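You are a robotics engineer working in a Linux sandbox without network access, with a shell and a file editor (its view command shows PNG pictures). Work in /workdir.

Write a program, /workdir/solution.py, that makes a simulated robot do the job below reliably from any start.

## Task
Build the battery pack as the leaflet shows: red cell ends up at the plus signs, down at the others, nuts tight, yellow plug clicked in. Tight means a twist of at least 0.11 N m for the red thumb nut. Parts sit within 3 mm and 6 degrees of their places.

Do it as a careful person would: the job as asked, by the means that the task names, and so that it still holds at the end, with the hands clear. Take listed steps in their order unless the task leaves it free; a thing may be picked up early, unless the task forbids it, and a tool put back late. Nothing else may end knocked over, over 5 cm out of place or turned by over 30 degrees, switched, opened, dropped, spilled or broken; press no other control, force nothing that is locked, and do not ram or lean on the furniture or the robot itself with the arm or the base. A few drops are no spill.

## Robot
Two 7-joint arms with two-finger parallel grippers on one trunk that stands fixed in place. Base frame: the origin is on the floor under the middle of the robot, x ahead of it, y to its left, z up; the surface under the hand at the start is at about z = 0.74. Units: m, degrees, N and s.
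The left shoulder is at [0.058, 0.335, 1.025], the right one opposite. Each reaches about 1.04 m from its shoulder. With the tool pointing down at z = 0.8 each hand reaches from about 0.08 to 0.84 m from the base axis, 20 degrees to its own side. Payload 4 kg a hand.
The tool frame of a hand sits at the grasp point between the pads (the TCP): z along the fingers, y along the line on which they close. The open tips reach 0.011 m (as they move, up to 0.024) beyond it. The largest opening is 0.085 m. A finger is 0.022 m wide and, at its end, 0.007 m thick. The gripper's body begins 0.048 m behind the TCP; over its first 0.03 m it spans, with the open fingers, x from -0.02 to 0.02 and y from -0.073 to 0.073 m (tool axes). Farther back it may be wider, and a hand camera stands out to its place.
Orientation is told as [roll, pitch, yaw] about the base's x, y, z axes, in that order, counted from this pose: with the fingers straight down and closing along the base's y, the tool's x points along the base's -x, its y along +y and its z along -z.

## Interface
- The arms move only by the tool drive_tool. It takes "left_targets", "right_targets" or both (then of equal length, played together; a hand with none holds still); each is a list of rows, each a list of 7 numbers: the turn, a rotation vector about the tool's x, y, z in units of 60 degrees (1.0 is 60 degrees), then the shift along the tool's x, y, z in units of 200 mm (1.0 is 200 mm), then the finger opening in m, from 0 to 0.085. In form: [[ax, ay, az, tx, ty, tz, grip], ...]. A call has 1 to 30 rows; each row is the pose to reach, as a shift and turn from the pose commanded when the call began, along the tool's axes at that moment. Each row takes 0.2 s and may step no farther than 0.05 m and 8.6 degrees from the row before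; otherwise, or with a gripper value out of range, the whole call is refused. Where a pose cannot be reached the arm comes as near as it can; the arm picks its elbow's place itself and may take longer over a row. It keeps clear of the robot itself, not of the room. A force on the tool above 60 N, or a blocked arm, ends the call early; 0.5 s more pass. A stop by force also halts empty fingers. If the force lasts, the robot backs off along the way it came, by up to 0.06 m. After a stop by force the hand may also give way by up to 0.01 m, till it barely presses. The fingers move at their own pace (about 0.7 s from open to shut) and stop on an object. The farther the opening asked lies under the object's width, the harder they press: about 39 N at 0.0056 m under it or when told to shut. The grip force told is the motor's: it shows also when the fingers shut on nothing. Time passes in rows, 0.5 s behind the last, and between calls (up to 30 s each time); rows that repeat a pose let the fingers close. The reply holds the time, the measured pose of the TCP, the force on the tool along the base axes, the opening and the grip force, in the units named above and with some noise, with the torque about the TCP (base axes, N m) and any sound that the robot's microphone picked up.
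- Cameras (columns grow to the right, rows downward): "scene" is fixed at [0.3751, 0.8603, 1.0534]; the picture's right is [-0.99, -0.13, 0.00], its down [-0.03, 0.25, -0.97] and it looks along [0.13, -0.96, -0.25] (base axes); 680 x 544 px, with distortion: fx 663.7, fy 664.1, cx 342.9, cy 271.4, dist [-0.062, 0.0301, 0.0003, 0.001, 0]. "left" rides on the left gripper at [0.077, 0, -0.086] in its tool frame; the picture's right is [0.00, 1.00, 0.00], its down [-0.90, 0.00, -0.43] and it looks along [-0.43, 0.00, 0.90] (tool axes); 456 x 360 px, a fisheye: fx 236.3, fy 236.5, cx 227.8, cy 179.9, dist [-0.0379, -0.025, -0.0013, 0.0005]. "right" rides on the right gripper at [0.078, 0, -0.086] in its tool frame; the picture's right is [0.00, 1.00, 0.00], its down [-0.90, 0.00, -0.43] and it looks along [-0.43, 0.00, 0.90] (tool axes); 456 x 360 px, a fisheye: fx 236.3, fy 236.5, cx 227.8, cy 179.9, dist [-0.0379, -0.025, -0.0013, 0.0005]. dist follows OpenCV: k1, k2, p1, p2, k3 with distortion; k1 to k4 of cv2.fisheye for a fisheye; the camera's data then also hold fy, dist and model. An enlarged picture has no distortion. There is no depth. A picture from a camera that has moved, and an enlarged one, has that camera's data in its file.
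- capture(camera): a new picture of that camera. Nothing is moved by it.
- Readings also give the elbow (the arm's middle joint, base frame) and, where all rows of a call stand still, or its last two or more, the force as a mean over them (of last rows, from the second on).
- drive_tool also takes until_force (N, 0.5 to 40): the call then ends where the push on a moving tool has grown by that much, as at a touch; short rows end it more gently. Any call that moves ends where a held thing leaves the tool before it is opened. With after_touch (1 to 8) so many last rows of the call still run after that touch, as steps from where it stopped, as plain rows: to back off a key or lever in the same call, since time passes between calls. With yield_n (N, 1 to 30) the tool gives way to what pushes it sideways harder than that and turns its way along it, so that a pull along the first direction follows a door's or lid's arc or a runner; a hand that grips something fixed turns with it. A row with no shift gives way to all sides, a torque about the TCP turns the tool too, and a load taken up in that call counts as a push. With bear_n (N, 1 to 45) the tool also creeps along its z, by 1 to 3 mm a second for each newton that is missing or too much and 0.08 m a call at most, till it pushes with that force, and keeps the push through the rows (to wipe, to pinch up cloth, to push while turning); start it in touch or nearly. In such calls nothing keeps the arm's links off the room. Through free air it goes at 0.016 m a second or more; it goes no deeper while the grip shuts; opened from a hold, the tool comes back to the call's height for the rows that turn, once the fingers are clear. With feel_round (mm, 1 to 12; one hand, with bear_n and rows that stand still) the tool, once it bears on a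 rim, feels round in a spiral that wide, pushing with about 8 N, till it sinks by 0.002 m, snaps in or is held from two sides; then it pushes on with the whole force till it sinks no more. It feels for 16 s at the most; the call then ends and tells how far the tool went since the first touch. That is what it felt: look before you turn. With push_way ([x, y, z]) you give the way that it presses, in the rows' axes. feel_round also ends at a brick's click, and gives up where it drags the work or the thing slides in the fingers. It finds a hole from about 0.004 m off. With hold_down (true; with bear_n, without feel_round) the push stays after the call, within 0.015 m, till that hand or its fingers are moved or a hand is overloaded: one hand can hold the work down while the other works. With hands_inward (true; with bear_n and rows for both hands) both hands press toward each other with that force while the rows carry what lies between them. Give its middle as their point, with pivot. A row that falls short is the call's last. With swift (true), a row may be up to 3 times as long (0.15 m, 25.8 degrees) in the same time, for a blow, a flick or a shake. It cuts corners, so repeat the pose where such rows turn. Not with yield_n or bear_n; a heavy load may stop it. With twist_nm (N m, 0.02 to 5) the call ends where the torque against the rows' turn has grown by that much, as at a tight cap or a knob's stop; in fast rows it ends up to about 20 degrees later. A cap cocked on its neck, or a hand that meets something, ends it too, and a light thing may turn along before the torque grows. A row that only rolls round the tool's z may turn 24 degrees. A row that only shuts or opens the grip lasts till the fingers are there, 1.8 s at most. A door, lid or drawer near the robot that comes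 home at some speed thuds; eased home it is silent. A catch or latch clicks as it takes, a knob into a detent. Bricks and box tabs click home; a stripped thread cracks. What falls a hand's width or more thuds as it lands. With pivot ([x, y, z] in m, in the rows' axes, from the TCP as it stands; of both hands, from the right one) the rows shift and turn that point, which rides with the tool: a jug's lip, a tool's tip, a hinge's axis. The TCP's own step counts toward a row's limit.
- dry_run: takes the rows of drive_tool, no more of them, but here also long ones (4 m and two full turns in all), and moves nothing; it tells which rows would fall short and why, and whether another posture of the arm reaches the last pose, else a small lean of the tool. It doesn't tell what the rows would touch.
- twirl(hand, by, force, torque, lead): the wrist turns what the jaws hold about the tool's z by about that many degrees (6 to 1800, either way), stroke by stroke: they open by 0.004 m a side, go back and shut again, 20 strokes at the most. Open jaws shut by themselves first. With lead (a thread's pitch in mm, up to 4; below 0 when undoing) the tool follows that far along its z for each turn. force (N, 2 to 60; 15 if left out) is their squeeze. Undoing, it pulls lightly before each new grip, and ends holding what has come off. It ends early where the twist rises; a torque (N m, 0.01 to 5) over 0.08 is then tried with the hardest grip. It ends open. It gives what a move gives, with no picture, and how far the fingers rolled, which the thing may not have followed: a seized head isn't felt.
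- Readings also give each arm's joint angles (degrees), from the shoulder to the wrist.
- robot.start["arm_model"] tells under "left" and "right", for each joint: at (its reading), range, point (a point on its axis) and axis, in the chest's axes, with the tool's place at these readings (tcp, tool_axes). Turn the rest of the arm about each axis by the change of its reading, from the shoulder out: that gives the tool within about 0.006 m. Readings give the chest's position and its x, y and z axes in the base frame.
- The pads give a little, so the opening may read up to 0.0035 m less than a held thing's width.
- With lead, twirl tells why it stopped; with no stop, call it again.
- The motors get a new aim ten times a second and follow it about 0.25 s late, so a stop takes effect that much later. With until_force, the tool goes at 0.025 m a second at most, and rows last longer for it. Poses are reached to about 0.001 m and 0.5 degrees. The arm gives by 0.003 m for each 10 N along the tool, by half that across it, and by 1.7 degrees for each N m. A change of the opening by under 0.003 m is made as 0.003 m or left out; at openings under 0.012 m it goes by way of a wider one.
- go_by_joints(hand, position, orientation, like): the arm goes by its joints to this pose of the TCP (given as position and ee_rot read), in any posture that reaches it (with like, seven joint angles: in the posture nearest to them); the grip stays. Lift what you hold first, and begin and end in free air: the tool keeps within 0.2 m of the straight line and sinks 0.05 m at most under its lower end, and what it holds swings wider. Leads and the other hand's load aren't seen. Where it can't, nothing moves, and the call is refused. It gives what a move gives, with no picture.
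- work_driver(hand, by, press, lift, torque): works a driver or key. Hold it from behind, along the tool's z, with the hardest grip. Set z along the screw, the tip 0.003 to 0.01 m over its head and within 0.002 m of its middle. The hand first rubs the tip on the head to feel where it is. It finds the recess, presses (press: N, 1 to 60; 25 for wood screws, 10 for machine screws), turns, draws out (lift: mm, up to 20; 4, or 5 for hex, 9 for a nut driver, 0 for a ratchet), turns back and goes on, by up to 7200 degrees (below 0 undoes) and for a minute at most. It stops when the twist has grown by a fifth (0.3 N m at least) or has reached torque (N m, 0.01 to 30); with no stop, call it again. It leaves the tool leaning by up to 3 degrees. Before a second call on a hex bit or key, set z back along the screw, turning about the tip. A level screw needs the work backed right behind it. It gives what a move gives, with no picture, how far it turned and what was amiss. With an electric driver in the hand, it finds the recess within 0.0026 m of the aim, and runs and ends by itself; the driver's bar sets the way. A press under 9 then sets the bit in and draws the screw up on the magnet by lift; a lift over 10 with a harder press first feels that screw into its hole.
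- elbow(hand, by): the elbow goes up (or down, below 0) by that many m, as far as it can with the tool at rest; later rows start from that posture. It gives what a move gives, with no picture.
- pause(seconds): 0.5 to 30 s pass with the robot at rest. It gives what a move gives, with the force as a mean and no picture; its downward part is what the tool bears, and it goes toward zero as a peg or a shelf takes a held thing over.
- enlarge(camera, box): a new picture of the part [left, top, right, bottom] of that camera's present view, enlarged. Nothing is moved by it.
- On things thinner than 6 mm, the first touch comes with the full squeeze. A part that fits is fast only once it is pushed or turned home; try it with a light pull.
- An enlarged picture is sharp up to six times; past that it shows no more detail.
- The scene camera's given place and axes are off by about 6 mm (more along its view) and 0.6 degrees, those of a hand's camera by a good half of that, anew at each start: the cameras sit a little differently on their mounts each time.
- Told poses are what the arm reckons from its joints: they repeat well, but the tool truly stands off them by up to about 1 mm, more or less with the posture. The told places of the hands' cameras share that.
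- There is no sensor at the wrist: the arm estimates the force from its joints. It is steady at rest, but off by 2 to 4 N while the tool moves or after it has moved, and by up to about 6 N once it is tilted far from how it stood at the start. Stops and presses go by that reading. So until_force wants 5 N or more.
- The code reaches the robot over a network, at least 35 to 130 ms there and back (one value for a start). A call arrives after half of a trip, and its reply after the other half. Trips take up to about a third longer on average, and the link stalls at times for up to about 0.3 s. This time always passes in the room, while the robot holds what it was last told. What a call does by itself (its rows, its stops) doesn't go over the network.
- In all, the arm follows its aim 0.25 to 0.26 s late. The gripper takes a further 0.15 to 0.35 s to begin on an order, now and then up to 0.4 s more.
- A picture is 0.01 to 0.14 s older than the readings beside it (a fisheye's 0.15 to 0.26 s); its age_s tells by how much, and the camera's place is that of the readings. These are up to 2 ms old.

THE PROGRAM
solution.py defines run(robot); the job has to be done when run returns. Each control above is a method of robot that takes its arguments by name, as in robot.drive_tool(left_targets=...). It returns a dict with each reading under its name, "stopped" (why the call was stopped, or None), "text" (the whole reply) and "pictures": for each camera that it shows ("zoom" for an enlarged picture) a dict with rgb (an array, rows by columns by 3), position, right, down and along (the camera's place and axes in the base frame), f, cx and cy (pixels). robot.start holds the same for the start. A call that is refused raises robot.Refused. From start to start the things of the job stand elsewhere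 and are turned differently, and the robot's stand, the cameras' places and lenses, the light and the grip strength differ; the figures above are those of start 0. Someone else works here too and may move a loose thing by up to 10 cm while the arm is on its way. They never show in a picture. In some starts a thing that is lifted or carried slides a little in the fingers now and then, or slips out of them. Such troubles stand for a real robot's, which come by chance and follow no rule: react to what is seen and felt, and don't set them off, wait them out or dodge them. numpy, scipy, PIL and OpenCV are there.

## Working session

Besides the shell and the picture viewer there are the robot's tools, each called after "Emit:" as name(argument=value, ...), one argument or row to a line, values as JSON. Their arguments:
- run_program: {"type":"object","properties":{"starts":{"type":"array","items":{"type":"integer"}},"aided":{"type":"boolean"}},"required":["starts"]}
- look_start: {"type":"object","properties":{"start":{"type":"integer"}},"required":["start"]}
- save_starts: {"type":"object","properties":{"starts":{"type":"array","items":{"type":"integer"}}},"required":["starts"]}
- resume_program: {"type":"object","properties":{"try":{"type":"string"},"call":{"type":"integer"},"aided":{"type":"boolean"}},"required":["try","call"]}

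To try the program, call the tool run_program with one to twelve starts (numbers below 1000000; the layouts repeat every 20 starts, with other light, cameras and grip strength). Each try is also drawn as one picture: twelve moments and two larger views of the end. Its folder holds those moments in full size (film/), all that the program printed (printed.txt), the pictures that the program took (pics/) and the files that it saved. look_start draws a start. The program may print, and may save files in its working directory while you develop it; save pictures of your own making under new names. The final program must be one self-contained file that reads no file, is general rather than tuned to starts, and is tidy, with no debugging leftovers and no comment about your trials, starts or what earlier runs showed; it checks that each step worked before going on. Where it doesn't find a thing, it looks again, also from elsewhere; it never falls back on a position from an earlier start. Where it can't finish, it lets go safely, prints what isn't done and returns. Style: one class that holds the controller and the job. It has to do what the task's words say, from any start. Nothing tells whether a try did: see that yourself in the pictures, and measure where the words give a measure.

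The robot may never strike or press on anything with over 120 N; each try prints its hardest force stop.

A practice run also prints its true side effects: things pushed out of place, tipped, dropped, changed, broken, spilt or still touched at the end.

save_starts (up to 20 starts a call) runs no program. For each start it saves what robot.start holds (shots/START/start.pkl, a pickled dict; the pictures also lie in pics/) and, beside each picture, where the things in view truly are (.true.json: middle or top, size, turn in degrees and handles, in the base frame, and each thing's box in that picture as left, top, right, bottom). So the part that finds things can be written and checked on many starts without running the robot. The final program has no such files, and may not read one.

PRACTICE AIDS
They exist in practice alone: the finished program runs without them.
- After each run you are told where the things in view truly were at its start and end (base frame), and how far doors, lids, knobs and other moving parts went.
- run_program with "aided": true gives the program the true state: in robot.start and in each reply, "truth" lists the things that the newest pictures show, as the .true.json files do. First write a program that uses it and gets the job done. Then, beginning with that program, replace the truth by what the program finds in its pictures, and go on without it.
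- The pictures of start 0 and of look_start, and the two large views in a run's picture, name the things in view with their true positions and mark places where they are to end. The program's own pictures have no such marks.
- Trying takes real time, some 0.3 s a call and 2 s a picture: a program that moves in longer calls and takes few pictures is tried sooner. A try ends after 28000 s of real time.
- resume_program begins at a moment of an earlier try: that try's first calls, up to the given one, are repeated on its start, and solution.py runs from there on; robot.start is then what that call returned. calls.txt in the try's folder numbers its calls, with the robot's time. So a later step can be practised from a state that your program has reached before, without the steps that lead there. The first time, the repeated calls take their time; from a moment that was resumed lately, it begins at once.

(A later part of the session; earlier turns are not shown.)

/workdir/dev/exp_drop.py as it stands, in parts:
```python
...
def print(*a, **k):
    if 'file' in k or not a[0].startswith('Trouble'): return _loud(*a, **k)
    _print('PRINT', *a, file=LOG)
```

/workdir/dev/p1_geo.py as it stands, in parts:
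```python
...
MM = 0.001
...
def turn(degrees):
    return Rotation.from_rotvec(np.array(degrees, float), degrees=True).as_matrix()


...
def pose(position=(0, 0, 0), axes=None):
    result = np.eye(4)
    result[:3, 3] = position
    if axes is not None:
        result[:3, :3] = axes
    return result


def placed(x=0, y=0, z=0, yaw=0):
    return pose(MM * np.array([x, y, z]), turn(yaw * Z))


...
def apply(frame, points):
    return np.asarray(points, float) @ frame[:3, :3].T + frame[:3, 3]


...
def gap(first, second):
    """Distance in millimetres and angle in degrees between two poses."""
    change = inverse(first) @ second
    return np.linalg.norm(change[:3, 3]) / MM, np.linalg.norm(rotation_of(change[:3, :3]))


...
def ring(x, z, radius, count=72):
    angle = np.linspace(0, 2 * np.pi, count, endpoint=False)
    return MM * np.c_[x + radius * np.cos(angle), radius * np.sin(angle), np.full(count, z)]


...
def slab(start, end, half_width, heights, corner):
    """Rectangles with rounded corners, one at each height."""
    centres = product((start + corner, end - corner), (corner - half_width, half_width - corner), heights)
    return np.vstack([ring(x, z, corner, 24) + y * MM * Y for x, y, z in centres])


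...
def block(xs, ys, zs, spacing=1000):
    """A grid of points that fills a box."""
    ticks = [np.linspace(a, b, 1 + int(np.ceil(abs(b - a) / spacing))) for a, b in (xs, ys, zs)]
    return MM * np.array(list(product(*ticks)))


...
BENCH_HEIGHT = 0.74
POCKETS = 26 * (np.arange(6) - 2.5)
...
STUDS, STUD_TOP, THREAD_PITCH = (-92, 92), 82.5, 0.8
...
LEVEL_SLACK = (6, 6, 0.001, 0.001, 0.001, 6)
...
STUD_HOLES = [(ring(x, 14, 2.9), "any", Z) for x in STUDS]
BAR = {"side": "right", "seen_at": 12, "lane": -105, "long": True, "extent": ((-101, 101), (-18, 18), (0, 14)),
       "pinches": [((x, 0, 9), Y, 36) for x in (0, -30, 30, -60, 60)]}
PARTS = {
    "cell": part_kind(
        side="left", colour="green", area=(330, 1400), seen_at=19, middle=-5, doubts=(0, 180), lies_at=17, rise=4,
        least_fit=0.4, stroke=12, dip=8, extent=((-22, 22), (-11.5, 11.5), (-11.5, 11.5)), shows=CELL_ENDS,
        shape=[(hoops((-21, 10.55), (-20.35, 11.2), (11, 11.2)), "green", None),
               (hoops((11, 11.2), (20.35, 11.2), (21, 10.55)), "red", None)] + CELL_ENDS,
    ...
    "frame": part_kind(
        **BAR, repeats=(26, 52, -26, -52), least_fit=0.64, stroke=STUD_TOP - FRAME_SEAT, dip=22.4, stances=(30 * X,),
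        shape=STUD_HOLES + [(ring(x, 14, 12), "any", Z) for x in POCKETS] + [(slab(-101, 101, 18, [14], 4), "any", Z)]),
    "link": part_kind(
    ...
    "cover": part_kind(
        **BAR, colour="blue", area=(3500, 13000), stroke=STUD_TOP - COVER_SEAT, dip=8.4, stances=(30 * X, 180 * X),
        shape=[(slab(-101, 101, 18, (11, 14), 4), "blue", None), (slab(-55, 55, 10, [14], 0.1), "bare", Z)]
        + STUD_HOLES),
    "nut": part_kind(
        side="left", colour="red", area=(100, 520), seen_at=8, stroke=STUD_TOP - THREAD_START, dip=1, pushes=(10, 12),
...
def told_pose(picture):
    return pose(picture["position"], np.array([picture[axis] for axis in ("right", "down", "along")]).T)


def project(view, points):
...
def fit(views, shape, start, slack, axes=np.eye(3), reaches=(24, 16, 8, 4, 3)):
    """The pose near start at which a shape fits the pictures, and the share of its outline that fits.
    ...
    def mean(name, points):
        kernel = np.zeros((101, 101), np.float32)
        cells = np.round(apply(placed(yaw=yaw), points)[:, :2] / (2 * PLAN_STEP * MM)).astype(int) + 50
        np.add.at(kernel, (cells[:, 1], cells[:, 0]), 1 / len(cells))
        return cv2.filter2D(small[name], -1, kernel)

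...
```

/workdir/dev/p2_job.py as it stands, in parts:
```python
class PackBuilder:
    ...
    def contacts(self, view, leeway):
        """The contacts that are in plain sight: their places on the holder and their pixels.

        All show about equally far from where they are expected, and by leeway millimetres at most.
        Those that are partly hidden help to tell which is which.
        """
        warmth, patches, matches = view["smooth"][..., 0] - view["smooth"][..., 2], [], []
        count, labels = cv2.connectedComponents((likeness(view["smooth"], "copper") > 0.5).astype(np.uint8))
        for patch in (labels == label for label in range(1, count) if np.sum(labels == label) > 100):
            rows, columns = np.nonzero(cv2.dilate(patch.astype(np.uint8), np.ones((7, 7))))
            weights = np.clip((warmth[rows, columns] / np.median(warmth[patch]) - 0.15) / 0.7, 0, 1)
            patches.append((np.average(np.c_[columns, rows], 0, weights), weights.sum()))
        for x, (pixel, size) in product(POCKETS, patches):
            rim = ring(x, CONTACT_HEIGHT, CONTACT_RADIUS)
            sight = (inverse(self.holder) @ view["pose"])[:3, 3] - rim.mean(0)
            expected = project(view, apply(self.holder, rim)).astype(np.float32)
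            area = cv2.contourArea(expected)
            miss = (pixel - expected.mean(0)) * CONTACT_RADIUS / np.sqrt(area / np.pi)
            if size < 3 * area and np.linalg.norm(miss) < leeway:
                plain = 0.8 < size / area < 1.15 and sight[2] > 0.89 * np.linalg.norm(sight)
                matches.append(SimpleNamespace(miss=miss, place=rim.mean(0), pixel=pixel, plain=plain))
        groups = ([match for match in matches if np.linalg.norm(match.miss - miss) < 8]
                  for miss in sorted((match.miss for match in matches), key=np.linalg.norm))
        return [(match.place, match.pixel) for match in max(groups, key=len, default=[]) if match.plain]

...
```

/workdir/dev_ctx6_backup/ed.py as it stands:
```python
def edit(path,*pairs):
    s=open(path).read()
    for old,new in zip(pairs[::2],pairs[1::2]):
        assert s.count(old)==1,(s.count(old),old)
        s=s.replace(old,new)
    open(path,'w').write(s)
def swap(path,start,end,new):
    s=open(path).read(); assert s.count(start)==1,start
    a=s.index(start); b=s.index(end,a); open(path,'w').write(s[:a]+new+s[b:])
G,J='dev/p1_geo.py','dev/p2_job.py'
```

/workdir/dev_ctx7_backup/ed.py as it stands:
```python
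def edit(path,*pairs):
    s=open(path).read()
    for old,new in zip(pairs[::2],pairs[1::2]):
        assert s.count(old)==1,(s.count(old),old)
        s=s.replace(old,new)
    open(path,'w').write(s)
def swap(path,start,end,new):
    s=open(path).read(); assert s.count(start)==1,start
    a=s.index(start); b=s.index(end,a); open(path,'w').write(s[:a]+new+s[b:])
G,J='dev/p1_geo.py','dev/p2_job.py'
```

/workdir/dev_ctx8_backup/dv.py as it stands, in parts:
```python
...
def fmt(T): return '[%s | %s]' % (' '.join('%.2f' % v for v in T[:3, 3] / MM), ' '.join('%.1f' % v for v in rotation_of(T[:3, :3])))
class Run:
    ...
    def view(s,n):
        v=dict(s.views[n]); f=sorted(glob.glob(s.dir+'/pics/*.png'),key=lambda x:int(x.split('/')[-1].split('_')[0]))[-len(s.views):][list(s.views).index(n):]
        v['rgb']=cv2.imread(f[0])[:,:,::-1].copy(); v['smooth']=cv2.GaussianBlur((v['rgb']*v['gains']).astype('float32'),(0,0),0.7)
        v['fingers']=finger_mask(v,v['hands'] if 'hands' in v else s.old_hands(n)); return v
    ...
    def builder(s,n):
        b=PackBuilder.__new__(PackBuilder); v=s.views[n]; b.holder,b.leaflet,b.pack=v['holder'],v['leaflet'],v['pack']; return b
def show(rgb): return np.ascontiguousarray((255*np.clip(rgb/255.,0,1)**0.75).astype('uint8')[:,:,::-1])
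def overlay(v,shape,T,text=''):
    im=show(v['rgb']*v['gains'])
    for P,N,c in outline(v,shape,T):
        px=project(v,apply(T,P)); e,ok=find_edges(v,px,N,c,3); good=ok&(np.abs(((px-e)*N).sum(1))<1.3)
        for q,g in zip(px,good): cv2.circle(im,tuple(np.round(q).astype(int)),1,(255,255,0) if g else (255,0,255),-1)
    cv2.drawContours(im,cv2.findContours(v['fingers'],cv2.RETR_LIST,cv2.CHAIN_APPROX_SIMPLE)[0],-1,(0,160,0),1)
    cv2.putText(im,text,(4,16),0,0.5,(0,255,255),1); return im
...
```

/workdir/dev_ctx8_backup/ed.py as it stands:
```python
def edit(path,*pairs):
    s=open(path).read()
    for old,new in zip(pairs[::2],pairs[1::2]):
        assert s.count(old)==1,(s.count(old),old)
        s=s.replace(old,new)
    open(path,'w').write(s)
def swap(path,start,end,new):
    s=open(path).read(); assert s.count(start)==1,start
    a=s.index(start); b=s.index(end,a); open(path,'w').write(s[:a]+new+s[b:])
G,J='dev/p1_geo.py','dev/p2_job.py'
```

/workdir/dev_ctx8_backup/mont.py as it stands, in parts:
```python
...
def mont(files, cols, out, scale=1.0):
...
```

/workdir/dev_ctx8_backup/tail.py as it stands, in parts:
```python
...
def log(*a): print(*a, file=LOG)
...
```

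View /workdir/dev/m.png

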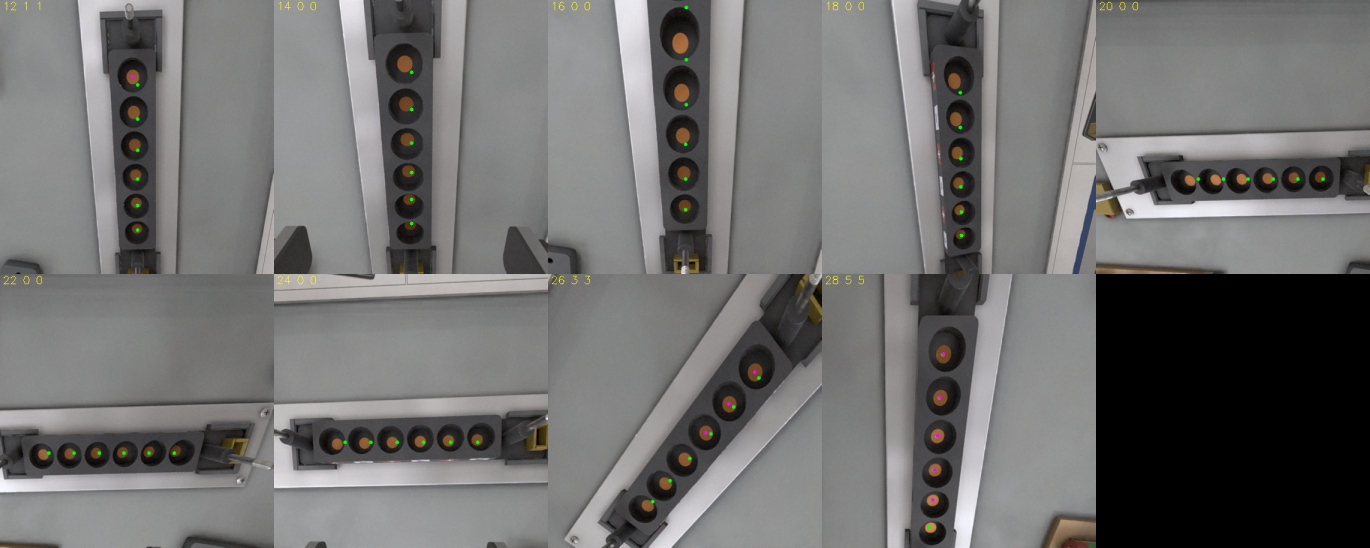

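```bash
cd /workdir && export OMP_NUM_THREADS=1 && python3 - <<'E'
import sys; sys.path.insert(0,'dev')
from ed import *
edit(J,'plain = 0.8 < size / area < 1.15 and','plain = 0.8 < size / area < 1 + leeway / 70 and')
E
cat > dev/t_cal4.py <<'E'
# replay whole calibrations offline
import sys; sys.path.insert(0,'dev')
from dv import *
import re
for d in sorted(sum((glob.glob('runs/'+p) for p in sys.argv[1:]),[])):
    run=d[5:8]+':'+d[14:]; r=Run(run); out=[]
    L=[(int(m[1]),m[2]) for m in re.finditer(r'(?m)^(\d+) t\d+ travel<calibrate (\w)',open(d+'/log.txt').read())]
    for hand in ('right','left'):
        zs=[n for n,v in r.views.items() if v.get('hand')==hand and v.get('model')!='fisheye']
        ns=sorted({min(z for z in zs if z>n) for n,h in L if h==hand[0]})[:9]
        if not ns: continue
        b=r.builder(ns[0]); holder=b.holder; sightings=[]; change=np.zeros(10); corr=np.eye(4); cnt=[]
        def errors(change):
            correction, place = pose(MM * change[:3], turn(change[3:6])), holder @ placed(*change[6:])
            misses = [(project({**view, "pose": told_pose(view) @ correction}, apply(place, point)) - pixel)/ view["f"] * 800 for view, point, pixel in sightings]
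            return np.r_[np.ravel(misses), change[:3] / 4, change[3:6] / 0.4, (place[2, 3] - BENCH_HEIGHT) / MM / 2]
        for n in ns:
            v=r.view(n); v['pose']=told_pose(v)@corr; c=b.contacts(v,12 if change.any() else 28); cnt.append(len(c))
            sightings+=[(v,p,px) for p,px in c]
            if len(sightings)>3:
                change=least_squares(errors,change,loss='soft_l1').x; corr=pose(MM*change[:3],turn(change[3:6])); b.holder=holder@placed(*change[6:])
        out.append('%s %d %.2f z%.1f'%(''.join(map(str,cnt)),len(sightings),np.median(np.abs(errors(change))),change[2]))
    print(run,' | '.join(out))
E
python3 dev/t_cal4.py '021_*'
```

```text
021:801 645545666 47 0.32 z10.2 | 654465656 47 0.28 z-6.0
021:803 645555666 48 0.31 z-1.7 | 654455665 46 0.37 z-1.2
021:804 645555665 47 0.27 z-0.1 | 654455666 47 0.29 z-1.1
021:806 645455666 47 0.21 z0.7 | 654555655 46 0.36 z5.7
021:807 645456666 48 0.14 z-7.5 | 654556666 49 0.28 z2.0
021:808 645555666 48 0.25 z0.2 | 654455666 47 0.26 z1.9
021:809 645556655 47 0.29 z4.9 | 654265655 44 0.24 z-1.6
021:812 645455655 45 0.29 z1.5 | 654565655 47 0.47 z-3.1
021:813 645555666 48 0.24 z-2.3 | 654455665 46 0.28 z3.9
021:814 645555666 48 0.46 z-7.1 | 654465655 46 0.23 z1.1
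021:815 645555666 48 0.30 z9.1 | 654455666 47 0.17 z-2.1
021:818 645555665 47 0.23 z3.0 | 654455666 47 0.30 z1.3
```

```bash
cd /workdir && export OMP_NUM_THREADS=1 && grep -H "TRUE grey cell frame\|TRUE blue" runs/019_*/log.txt runs/020_*/log.txt runs/01[57]_*/log.txt | awk '{ for(i=1;i<=NF;i++) if($i=="tilt"){t=$(i+1)}; if (t!="None" && t+0>12) print }' | cut -c6-130; grep -c "DROP frame" runs/019_*/log.txt runs/020_*/log.txt | awk -F: '{s+=$2} END{print s}';  grep -c "DROP cover" runs/019_*/log.txt runs/020_*/log.txt | awk -F: '{s+=$2} END{print s}'; grep -n "fit pick cover\|PICK cover" runs/021_start806/log.txt | head -5 | cut -c1-150;  grep -n "fit_fallen cover" runs/021_start806/log.txt | head -30 | awk '{print $5,$6,$7,$8,$9}' | sort | uniq | tail -3
```

```text
019_start604/log.txt:   TRUE grey cell frame [ -4. -91.   7.] yaw -7 tilt 180 [0.74, 0.754]
019_start615/log.txt:   TRUE grey cell frame [  -6. -112.   11.] yaw 2 tilt 177 [0.74, 0.765]
019_start615/log.txt:   TRUE grey cell frame [  -6. -112.   12.] yaw 2 tilt 177 [0.74, 0.765]
020_start700/log.txt:   TRUE grey cell frame [ -1. -52.  11.] yaw 0 tilt 13 [0.74, 0.762]
020_start700/log.txt:   TRUE blue pack cover [ 42. -89.  10.] yaw -27 tilt 177 [0.74, 0.761]
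020_start700/log.txt:   TRUE blue pack cover [179. -54.   7.] yaw 243 tilt 180 [0.74, 0.754]
020_start700/log.txt:   TRUE blue pack cover [-45. -87.  11.] yaw 186 tilt 169 [0.74, 0.762]
020_start700/log.txt:   TRUE blue pack cover [-45. -87.  11.] yaw 186 tilt 173 [0.74, 0.762]
020_start700/log.txt:   TRUE blue pack cover [ -37. -138.   30.] yaw 188 tilt 16 [0.74, 0.801]
020_start702/log.txt:   TRUE blue pack cover [  3. -65.   7.] yaw -1 tilt 180 [0.74, 0.754]
020_start708/log.txt:   TRUE grey cell frame [   8. -104.   18.] yaw -2 tilt 90 [0.74, 0.776]
020_start708/log.txt:   TRUE blue pack cover [ 171. -140.    7.] yaw -46 tilt 180 [0.74, 0.754]
020_start708/log.txt:   TRUE blue pack cover [320.   9.  14.] yaw 0 tilt 176 [0.74, 0.768]
020_start713/log.txt:   TRUE grey cell frame [ -2. -78.  18.] yaw -3 tilt 90 [0.74, 0.776]
020_start713/log.txt:   TRUE blue pack cover [  18. -157.    7.] yaw -12 tilt 180 [0.74, 0.754]
020_start716/log.txt:   TRUE grey cell frame [ 261. -148.    7.] yaw 10 tilt 180 [0.74, 0.754]
020_start716/log.txt:   TRUE grey cell frame [ 262. -116.    7.] yaw 13 tilt 180 [0.74, 0.754]
020_start717/log.txt:   TRUE grey cell frame [ 57. -93.  14.] yaw 171 tilt 25 [0.74, 0.768]
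020_start719/log.txt:   TRUE grey cell frame [  81. -155.    7.] yaw -8 tilt 180 [0.74, 0.754]
35
30
508:PICK cover [575.93 -321.95 739.77 | 0.0 0.0 113.9] right cost 0.0 [0.00 0.00 26.96 | 0.0 0.0 0.0]
510:   fit pick cover [436, 437] x1 q 0.99 [575.90 -321.59 739.80 | -0.0 0.1 113.9] d [0.34 -0.12 0.03 | 0.0 0.0 0.0]
564:PICK cover [499.45 50.60 753.77 | 122.3 132.1 0.0] right cost 145.9 [-73.13 0.00 -9.67 | 0.0 -125.0 -0.0]
566:   fit pick cover [472, 473] x7 q 0.50 [497.94 50.87 753.77 | 122.4 132.0 0.0] d [0.39 -1.48 -0.00 | 0.0 -0.0 0.1]
600:PICK cover [498.24 50.41 753.79 | 122.7 131.7 0.0] right cost 144.5 [-71.88 0.01 -9.64 | 0.0 -125.0 -0.0]
[479, 482] x1 q 0.50
[479] x30 q 0.61 [499.44
[479] x30 q 0.61 [503.42
```

```bash
cd /workdir && export OMP_NUM_THREADS=1 && for r in 019_start604 019_start615 020_start716 020_start719 020_start708 020_start713; do echo == $r; awk '/TRUE grey cell frame.*tilt (180|177|90)/{on=1} on&&/=== STEP/{exit} on&&/fit examine|fit pick|fit measure_held|find_at_seat|short|seated|PRINT|TRUE|DROP/{print}' runs/$r/log.txt | cut -c1-100 | head -9; done
```

```text
== 019_start604
   TRUE grey cell frame [ -4. -91.   7.] yaw -7 tilt 180 [0.74, 0.754]
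   fit measure_held frame [495, 496] x1 q 0.93 [348.17 -11.42 836.00 | -0.3 -0.2 -96.2] d [0.44 -0.1
   short -0.49 snapped False
   fit find_at_seat frame [504, 505] x1 q 0.94 [452.79 -22.49 783.68 | -0.0 -0.0 -96.1] d [0.16 0.29
   seated True
== 019_start615
   TRUE grey cell frame [  -6. -112.   11.] yaw 2 tilt 177 [0.74, 0.765]
PRINT Trouble: the frame slipped out of the right hand.
   fit find_at_seat frame [385, 386, 388, 389] x11 q 0.39 [496.31 -44.39 778.18 | -4.6 5.9 -92.4] d 
   seated False
   fit pick frame [403, 404] x1 q 0.90 [385.76 -32.34 746.09 | 2.4 -2.5 89.3] d [-0.32 -1.65 0.27 | 
   TRUE grey cell frame [  -6. -112.   12.] yaw 2 tilt 177 [0.74, 0.765]
   fit measure_held frame [411, 412] x1 q 0.91 [392.45 -39.18 837.46 | 2.2 -2.6 87.0] d [-0.39 0.23 
   short -0.35 snapped False
   fit find_at_seat frame [420, 421] x1 q 0.89 [497.68 -43.83 784.43 | 0.1 -0.0 -92.9] d [-0.27 0.38
== 020_start716
   TRUE grey cell frame [ 261. -148.    7.] yaw 10 tilt 180 [0.74, 0.754]
PRINT Trouble: the frame slipped out of the right hand.
   fit examine frame [101] x1 q 0.93 [378.85 -316.91 739.71 | -1.1 0.9 -81.8] d [5.12 -2.55 -0.26 | 
   fit pick frame [103, 104] x1 q 0.91 [379.37 -316.74 739.73 | -0.0 -0.0 -81.7] d [-0.09 0.54 0.02 
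DROP frame right [261.95 -104.98 38.35 | 0.0 -0.2 10.3]
PRINT Trouble: the frame slipped out of the right hand.
   fit examine frame [121] x1 q 0.88 [410.61 -319.20 739.88 | -2.0 1.5 -78.8] d [-0.65 -5.59 -0.08 |
   fit pick frame [123, 124] x1 q 0.92 [411.06 -319.21 739.91 | 0.0 -0.0 -78.8] d [0.10 0.44 0.03 | 
   TRUE grey cell frame [ 262. -116.    7.] yaw 13 tilt 180 [0.74, 0.754]
== 020_start719
   TRUE grey cell frame [  81. -155.    7.] yaw -8 tilt 180 [0.74, 0.754]
   fit pick frame [110, 111] x7 q 0.23 [500.78 -20.79 738.19 | 0.4 0.3 -83.0] d [-0.60 4.75 0.04 | 0
PRINT Trouble: the frame is no longer where it was.
   fit examine frame [118] x1 q 0.95 [431.31 -77.32 739.74 | 1.7 1.8 88.8] d [0.02 2.56 -0.21 | 2.3 
   fit pick frame [120, 121] x1 q 0.92 [431.68 -76.92 739.95 | -0.2 -0.0 88.8] d [0.41 -0.36 0.21 | 
   fit measure_held frame [128, 129] x1 q 0.89 [472.06 9.09 836.64 | 0.1 0.0 96.3] d [-0.22 0.31 0.2
   short 0.09 snapped False
   fit find_at_seat frame [138, 139] x1 q 0.93 [576.80 22.38 783.71 | -0.0 -0.2 -83.3] d [-0.92 0.33
   seated True
== 020_start708
   TRUE grey cell frame [   8. -104.   18.] yaw -2 tilt 90 [0.74, 0.776]
PRINT Trouble: the frame slipped out of the right hand.
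   fit examine frame [91] x7 q 0.47 [445.68 -82.77 741.00 | -9.6 2.6 -95.8] d [1.54 -1.13 1.43 | -7.
   fit examine frame [102] x7 q 0.55 [457.11 -452.83 738.40 | -53.8 -28.4 43.1] d [0.58 -2.46 -1.16 
PRINT Trouble: no frame was found that can be picked up.
   fit examine frame [123] x7 q 0.41 [441.60 -81.55 739.24 | -23.1 21.5 -94.7] d [3.60 -5.29 -0.33 |
   fit examine frame [132] x7 q 0.31 [864.97 -370.34 738.44 | -6.5 3.2 -10.9] d [-7.07 -2.82 -1.12 |
   fit examine frame [150] x7 q 0.59 [443.90 -85.73 739.15 | 8.9 -5.9 81.8] d [-5.00 5.37 -0.42 | 2.
   fit examine frame [161] x7 q 0.45 [528.27 441.11 738.18 | -3.2 1.4 -13.2] d [-0.04 4.79 -1.40 | -
== 020_start713
   TRUE grey cell frame [ -2. -78.  18.] yaw -3 tilt 90 [0.74, 0.776]
PRINT Trouble: the frame slipped out of the right hand.
   fit find_at_seat frame [103, 104, 106, 107] x11 q 0.36 [487.81 -57.23 780.99 | -6.4 5.9 -91.8] d 
   seated False
   fit examine frame [116] x7 q 0.51 [417.33 -53.61 741.63 | -6.4 15.4 -94.6] d [0.23 -3.56 1.97 | -
   fit examine frame [125] x7 q 0.51 [472.33 -347.36 739.26 | 6.1 -5.7 -88.0] d [-1.68 -0.27 -0.41 |
   fit examine frame [136] x7 q 0.46 [469.02 -336.88 740.10 | -8.1 1.6 -87.6] d [-0.11 -0.98 0.43 | 
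   fit examine frame [146] x7 q 0.40 [427.38 -53.75 741.31 | -22.9 13.4 -92.3] d [0.10 6.49 1.65 | -
   fit examine frame [155] x7 q 0.55 [419.38 443.42 740.68 | -47.3 -0.4 -2.2] d [-1.53 -10.77 1.03 |
```

```bash
cd /workdir && export OMP_NUM_THREADS=1 && cat > dev/t_raw.py <<'E'
import sys; sys.path.insert(0,'dev')
from dv import *
ims=[]
for a in sys.argv[2:]:
    run,n=a.rsplit(':',1); v=Run(run).view(int(n)); ims.append(show(v['rgb']*v['gains']*1.25)); cv2.putText(ims[-1],a,(4,16),0,0.5,(0,255,255),1)
mont(ims,min(4,len(ims)),'dev/m.png',float(sys.argv[1]))
E
grep "fit pick frame" runs/020_start716/log.txt | head -1 | cut -c1-40;  python3 dev/t_raw.py 0.8 020:716:101 020:716:103 020:719:120 020:719:138 021:806:472 021:806:479 020:708:91 020:713:116
```

```text
   fit pick frame [60, 61] x7 q 0.22 [39
```

View /workdir/dev/m.png

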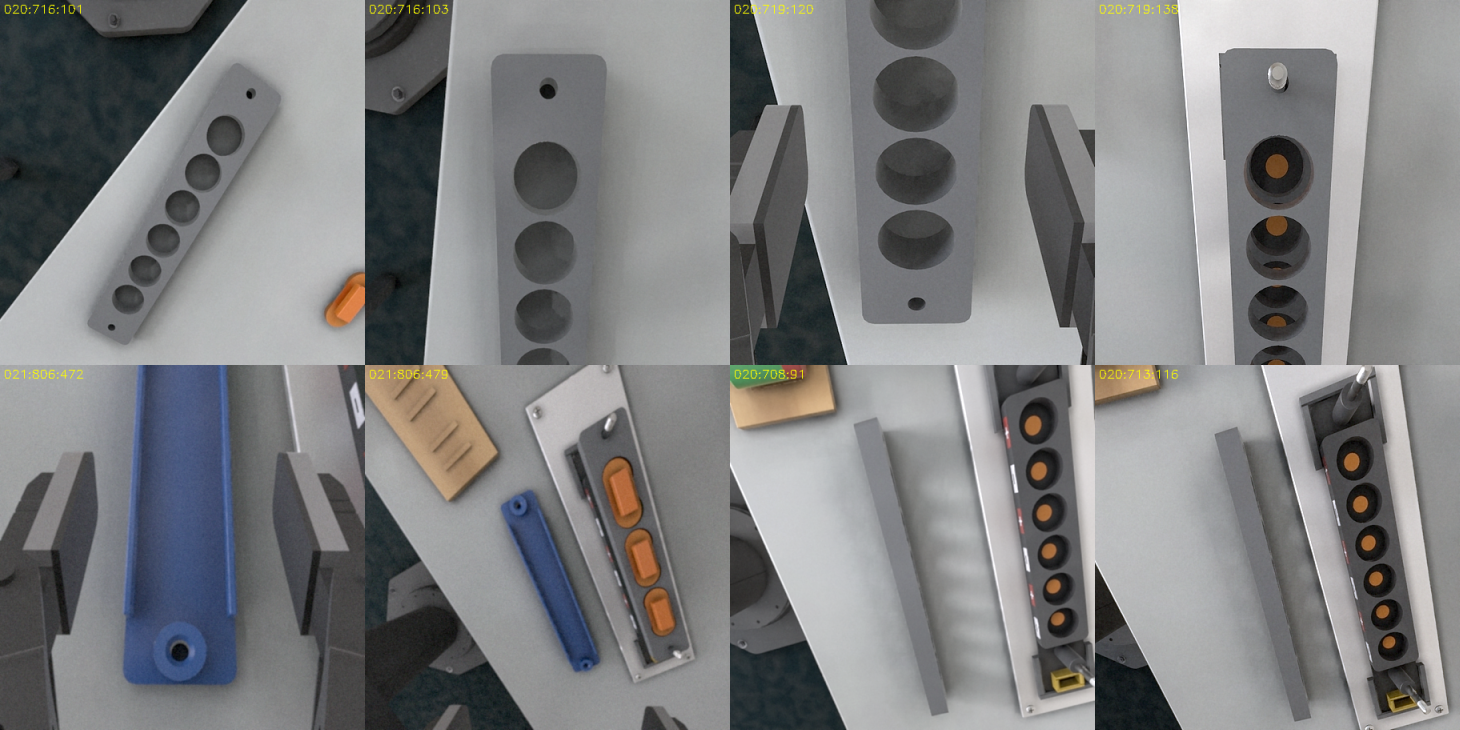

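```bash
cd /workdir && export OMP_NUM_THREADS=1 && cp -r dev dev_ctx9_backup && cat > dev/t_cov.py <<'E'
import sys; sys.path.insert(0,'dev')
from dv import *
r=Run('021:806'); ims=[]
def shape(L,yo,z0):
    return ([(slab(-101, 101, 18, (11, 14), 4), "blue", None), (slab(-55, 55, 10, [14], 0.1), "bare", Z)]+STUD_HOLES
      +[(block((-L,L),(-yo,yo),(z0,11)),"blue",None)]+[(ring(x,0,8),"any",-Z) for x in STUDS])
F=[f for f in r.fits if f[0]=='pick' and f[1]=='cover'][1:4]
for f in F:
    vs=[r.view(n) for n in f[2]]
    for L,yo,z0 in ((82,18,0),(82,18,3),(82,18,5),(82,17,0),(82,16,0),(82,16.5,3)):
        T,q=fit(vs,shape(L,yo,z0),f[-1][0],LEVEL_SLACK); print(f[2],L,yo,z0,'%.2f'%q,fmt(T))
f=F[0]; vs=[r.view(n) for n in f[2]]; S=shape(82,18,5); T,q=fit(vs,S,f[-1][0],LEVEL_SLACK)
ims=[overlay(v,S,T) for v in vs]+[overlay(r.view(n),S,T) for n in (479,482)]
mont(ims,4,'dev/m.png',0.9)
E
python3 dev/t_cov.py | cut -c1-90
```

```text
[472, 473] 82 18 0 0.85 [498.67 50.94 753.77 | 122.8 131.6 0.0]
[472, 473] 82 18 3 0.86 [498.70 50.94 753.77 | 122.8 131.6 0.0]
[472, 473] 82 18 5 0.76 [498.73 50.95 753.77 | 122.8 131.6 0.0]
[472, 473] 82 17 0 0.24 [498.45 50.92 753.77 | 122.7 131.7 0.0]
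[472, 473] 82 16 0 0.37 [498.72 50.94 753.77 | 122.8 131.6 0.0]
[472, 473] 82 16.5 3 0.37 [498.72 50.94 753.77 | 122.8 131.6 0.0]
[486, 487] 82 18 0 0.80 [498.67 51.15 753.79 | 122.8 131.6 0.0]
[486, 487] 82 18 3 0.86 [498.74 51.16 753.79 | 122.8 131.6 0.0]
[486, 487] 82 18 5 0.79 [498.75 51.16 753.79 | 122.7 131.6 0.0]
[486, 487] 82 17 0 0.53 [498.14 51.10 753.79 | 122.5 131.9 0.0]
[486, 487] 82 16 0 0.52 [498.27 51.11 753.79 | 122.5 131.9 0.0]
[486, 487] 82 16.5 3 0.52 [498.27 51.11 753.79 | 122.5 131.9 0.0]
[513, 514] 82 18 0 0.78 [518.71 -214.80 753.78 | 120.0 134.1 0.1]
[513, 514] 82 18 3 0.71 [518.83 -214.78 753.78 | 120.1 134.0 0.1]
[513, 514] 82 18 5 0.52 [518.48 -214.82 753.78 | 119.9 134.2 0.1]
[513, 514] 82 17 0 0.48 [518.21 -214.86 753.78 | 119.7 134.4 0.1]
[513, 514] 82 16 0 0.41 [517.69 -214.94 753.78 | 119.3 134.7 0.1]
[513, 514] 82 16.5 3 0.40 [517.67 -214.93 753.78 | 119.3 134.8 0.1]
```

View /workdir/dev/m.png

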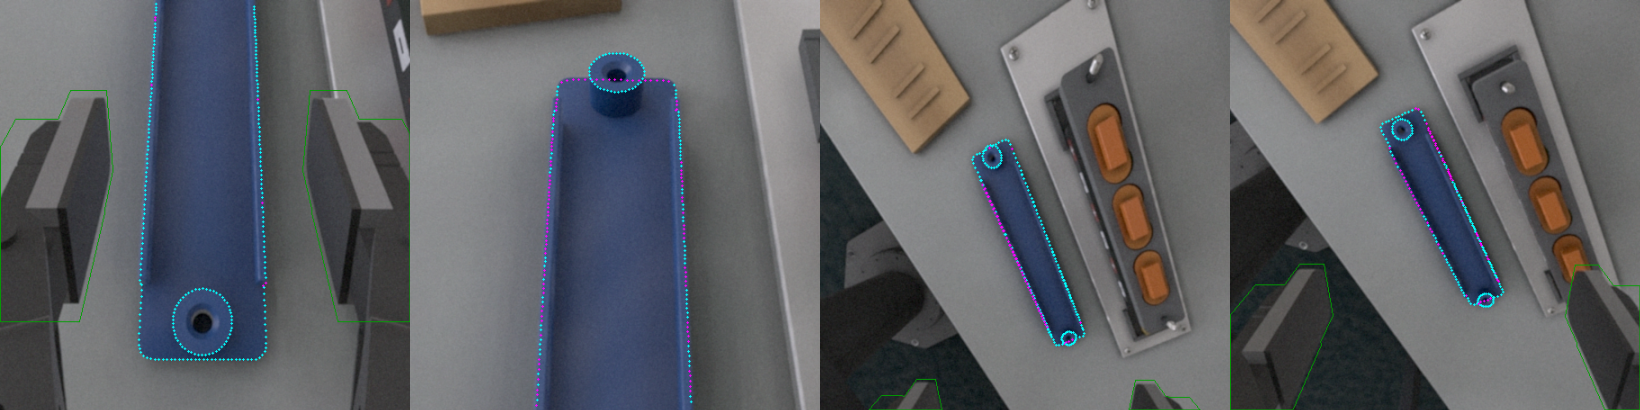

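```bash
cd /workdir && export OMP_NUM_THREADS=1 && python3 - <<'E'
import sys; sys.path.insert(0,'dev')
from ed import *
edit(G,'''       "pinches": [((x, 0, 9), Y, 36) for x in (0, -30, 30, -60, 60)]}''',
'''       "pinches": [((x, 0, 7), way, width) for x in (0, -30, 30, -60, 60) for way, width in ((Y, 36), (Z, 14))]}''',
'''BAR = {"side"''','''FRAME_TOP = STUD_HOLES + [(ring(x, 14, 12), "any", Z) for x in POCKETS] + [(slab(-101, 101, 18, [14], 4), "any", Z)]
BAR = {"side"''',
'''dip=22.4, stances=(30 * X,),
        shape=STUD_HOLES + [(ring(x, 14, 12), "any", Z) for x in POCKETS] + [(slab(-101, 101, 18, [14], 4), "any", Z)]),''',
'''dip=22.4, shows=FRAME_TOP,
        shape=FRAME_TOP + [(block((-100, 100), (18 * side, 18 * side), (0, 14)), "any", side * Y) for side in (-1, 1)],
        stances=(30 * X, 90 * X)),''',
'''dip=8.4, stances=(30 * X, 180 * X),
        shape=[(slab(-101, 101, 18, (11, 14), 4), "blue", None), (slab(-55, 55, 10, [14], 0.1), "bare", Z)]
        + STUD_HOLES),''',
'''dip=8.4,
        shape=[(np.vstack([slab(-101, 101, 18, (11, 14), 4), block((-82, 82), (-18, 18), (2, 2))]), "blue", None),
               (slab(-55, 55, 10, [14], 0.1), "bare", Z)] + STUD_HOLES + [(ring(x, 0, 8), "any", -Z) for x in STUDS],
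        stances=(30 * X, 90 * X, 180 * X)),''')
E
cat dev/t_ff.py; cat dev/refit.py
```

```text
import sys,re,time; sys.path.insert(0,'dev')
from dv import *
from multiprocessing import Pool
def cases(pat,kind):
    for d in sorted(glob.glob('runs/'+pat)):
        try: L=open(d+'/log.txt').read()
        except OSError: continue
        for a,b in dict.fromkeys(re.findall(r'fit_fallen %s \[(\d+), (\d+)\]'%kind,L)): yield d[5:8]+':'+d[14:],kind,int(a),int(b)
def one(c):
    cv2.setNumThreads(1)
    run,kind,a,bb=c; r=Run(run); b=r.builder(a); b.spilled={kind}; b.fitted=[]
    w=max(n for n in r.views if n<a and r.views[n].get('model')=='fisheye'); va,vb=r.view(a),r.view(bb)
    g=min(b.spot(r.view(w),kind),key=lambda g:np.linalg.norm(project(va,g[:3,3])-228))
    t=time.time(); V=[va,vb][::ORDER]; T,q=b.fit_fallen(V,kind,g)
    up=T if T[2,2]>0 else fit(V,PARTS[kind].shape,turned_about(T,apply(T,PARTS[kind].centre),180*T[:3,0]),(6,6,6,1,1,1))[0]
    fs=[] if PARTS[kind].face is None else [round(float(np.percentile(x,4)/np.median(x)),2) for x in (sample(v['smooth'],project(v,apply(up,PARTS[kind].face))[None])[0,:,0] for v in V)]
    ims=[]
    for v in (va,vb):
        im=overlay(v,PARTS[kind].shape,T); p=project(v,apply(T,block(*PARTS[kind].extent))); h=int(max(np.ptp(p,axis=0))*0.6)+4
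        ims.append(cv2.resize(cv2.getRectSubPix(im,(2*h,2*h),tuple(p.mean(0))),(130,130),interpolation=cv2.INTER_AREA))
    im=np.hstack(ims); cv2.putText(im,'%s %d t%.0f'%(run[4:],a,tilt(kind,T)),(2,11),0,0.4,(0,255,255),1)
    return im,'%s %d q%.2f tilt %.0f low %.1f c %s face %s %.0fs'%(run,a,q,tilt(kind,T),(lowest(kind,T)-b.holder[2,3])/MM,(apply(T,PARTS[kind].centre)/MM).round(1),fs,time.time()-t)
ORDER=int(sys.argv[3])
R=Pool(2).map(one,list(cases(sys.argv[1],sys.argv[2])))
print('\n'.join(x[1] for x in R)); mont([x[0] for x in R],5,'dev/m.png')
import sys,time; sys.path.insert(0,'dev')
from dv import *
r=Run(sys.argv[1]); seen=set()
for who,name,ns,shape,start,slack,axes,reaches,res in r.fits:
    if name=='feat' or (ns[0] in seen and name!='plug') or (len(sys.argv)>2 and name not in sys.argv[2:]): continue
    seen.add(ns[0]); V=[r.view(n) for n in ns]; t=time.time()
    T,q=fit(V,PARTS[name].shape,start,slack,axes)
    print(who[:12].ljust(12),name,ns,'q %.2f->%.2f'%(res[1],q),'d',fmt(inverse(start)@T),'%.2fs'%(time.time()-t))
```

```bash
cd /workdir && export OMP_NUM_THREADS=1 && cat > dev/t_bars.py <<'E'
import sys; sys.path.insert(0,'dev')
from dv import *
from multiprocessing import Pool
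from collections import defaultdict
def one(d):
    cv2.setNumThreads(1); run=d[5:8]+':'+d[14:]; r=Run(run); out=[]
    for who,name,ns,shape,start,slack,axes,reaches,res in r.fits:
        if name in('frame','cover') and who in('examine','pick','measure_held','find_at_seat') and res[1]>0.3:
            V=[r.view(n) for n in ns]; S=PARTS[name].shows if who=='find_at_seat' else PARTS[name].shape
            T0,q0=fit(V,shape,res[0],slack,axes); T,q=fit(V,S,res[0],slack,axes); out.append((name,who,run,ns[0],q0,q,*gap(T0,T)))
    return out
R=sum(Pool(2).map(one,sorted(glob.glob('runs/021_*')+glob.glob('runs/020_*70[028]')+glob.glob('runs/020_*713'))),[])
D=defaultdict(list)
for x in R:
    if x[4]>0.68: D[x[:2]].append(x[4:])
    elif x[1]=='examine' and x[5]>0.5: print(x[:4],'%.2f->%.2f'%x[4:6])
for k,v in sorted(D.items()): v=np.array(v); print(k,len(v),'q',v[:,0].mean().round(2),v[:,1].mean().round(2),'min',v[:,0].min().round(2),v[:,1].min().round(2),'gap',v[:,2:].mean(0),v[:,2:].max(0))
E
time python3 dev/t_bars.py
```

```text
('cover', 'examine', '020:700', 181) 0.58->0.56
('cover', 'examine', '020:700', 206) 0.45->0.55
('cover', 'examine', '020:700', 229) 0.60->0.62
('cover', 'examine', '020:702', 187) 0.56->0.55
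('cover', 'examine', '020:702', 202) 0.55->0.55
('cover', 'examine', '020:702', 237) 0.48->0.56
('cover', 'examine', '020:702', 274) 0.57->0.56
('cover', 'examine', '020:702', 285) 0.56->0.57
('cover', 'examine', '020:702', 303) 0.47->0.56
('cover', 'examine', '020:702', 321) 0.54->0.56
('cover', 'examine', '020:702', 352) 0.59->0.60
('cover', 'examine', '020:702', 365) 0.53->0.53
('cover', 'examine', '020:702', 400) 0.53->0.54
('frame', 'examine', '020:708', 150) 0.58->0.58
('frame', 'examine', '020:708', 207) 0.42->0.54
('frame', 'examine', '020:708', 243) 0.67->0.69
('frame', 'examine', '020:708', 258) 0.00->0.53
('frame', 'examine', '020:708', 272) 0.64->0.68
('frame', 'examine', '020:708', 279) 0.66->0.72
('frame', 'examine', '020:708', 285) 0.40->0.54
('frame', 'examine', '020:708', 308) 0.61->0.61
('frame', 'examine', '020:708', 319) 0.61->0.61
('cover', 'examine', '020:708', 370) 0.53->0.54
('cover', 'examine', '020:708', 398) 0.59->0.60
('cover', 'examine', '020:708', 416) 0.50->0.57
('cover', 'examine', '020:708', 434) 0.57->0.56
('cover', 'examine', '020:708', 450) 0.59->0.57
('cover', 'examine', '020:708', 466) 0.61->0.60
('cover', 'examine', '020:708', 482) 0.57->0.55
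('frame', 'examine', '020:713', 155) 0.56->0.54
('frame', 'examine', '020:713', 166) 0.56->0.53
('frame', 'examine', '020:713', 223) 0.60->0.56
('frame', 'examine', '020:713', 233) 0.53->0.53
('frame', 'examine', '020:713', 244) 0.58->0.58
('frame', 'examine', '020:713', 274) 0.58->0.55
('frame', 'examine', '020:713', 285) 0.64->0.58
('frame', 'examine', '020:713', 317) 0.55->0.52
('frame', 'examine', '020:713', 357) 0.56->0.55
('frame', 'examine', '020:713', 366) 0.59->0.54
('frame', 'examine', '020:713', 407) 0.60->0.57
('cover', 'examine', '020:713', 433) 0.55->0.57
('cover', 'examine', '020:713', 451) 0.56->0.53
('cover', 'examine', '020:713', 519) 0.65->0.51
('cover', 'examine', '021:806', 504) 0.57->0.54
('cover', 'examine', '021:806', 520) 0.57->0.57
('cover', 'examine', '021:806', 538) 0.51->0.53
('cover', 'examine', '021:806', 556) 0.60->0.60
('cover', 'examine', '021:806', 572) 0.59->0.59
('cover', 'examine', '021:806', 590) 0.53->0.53
('cover', 'examine', '021:806', 608) 0.56->0.55
('cover', 'examine', '021:806', 626) 0.58->0.58
('cover', 'examine') 23 q 0.96 0.94 min 0.78 0.33 gap [0.6  0.74] [9.16 3.7 ]
('cover', 'find_at_seat') 29 q 0.92 0.95 min 0.81 0.88 gap [0.05 0.19] [0.14 0.58]
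('cover', 'measure_held') 20 q 0.97 0.97 min 0.88 0.88 gap [0. 0.] [0. 0.]
('cover', 'pick') 27 q 0.97 0.95 min 0.69 0.39 gap [0.01 0.  ] [0.11 0.06]
('frame', 'examine') 28 q 0.88 0.88 min 0.71 0.72 gap [0.03 0.02] [0.75 0.51]
('frame', 'find_at_seat') 14 q 0.92 0.92 min 0.89 0.89 gap [0. 0.] [0. 0.]
('frame', 'measure_held') 18 q 0.9 0.9 min 0.85 0.85 gap [0. 0.] [0. 0.]
('frame', 'pick') 24 q 0.92 0.92 min 0.87 0.87 gap [0. 0.] [0. 0.]
real	0m14.650s
user	0m26.218s
sys	0m0.450s
```

```bash
cd /workdir && export OMP_NUM_THREADS=1 && for k in frame cover; do grep -o "fit_fallen $k \[[0-9]*, [0-9]*\]" runs/019*/log.txt runs/02[01]*/log.txt | sort -u | cut -d/ -f2 | uniq -c | tr '\n' ' '; echo; done
```

```text
     11 019_start600       1 019_start601       1 019_start603       1 019_start604       1 019_start606       2 019_start609       1 019_start612       2 019_start615       8 019_start616       1 020_start705      18 020_start708      27 020_start713       8 020_start717 
      2 019_start601       1 019_start603       1 019_start604       1 019_start606       1 019_start607       1 019_start608       1 019_start609       6 019_start614       1 019_start615       2 019_start616       4 020_start700      12 020_start702       7 020_start708       7 020_start713       5 020_start717      10 021_start806 
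```

```bash
cd /workdir && export OMP_NUM_THREADS=1 && sed -i "s/^    elif x\[1\]=='examine' and x\[5\]>0.5: print.*/    if x[4]>0.68 and x[5]<0.6: print(x[:4],'%.2f->%.2f'%x[4:6])/; s/^for k,v in sorted(D.items()).*//" dev/t_bars.py && python3 dev/t_bars.py; time python3 dev/t_ff.py '020_*' frame 1 | awk '{print $1,$2,$3,$5,$7,$9,$10,$11,$12}' | tr -d '[]' | sed 's/face//' | column -c 200
```

```text
('cover', 'pick', '020:702', 261) 0.75->0.42
('cover', 'pick', '020:713', 459) 0.69->0.39
('cover', 'examine', '020:713', 576) 0.80->0.41
('cover', 'examine', '020:713', 743) 0.78->0.33bash: column: command not found

real	3m1.149s
user	5m44.318s
sys	0m1.184s
```

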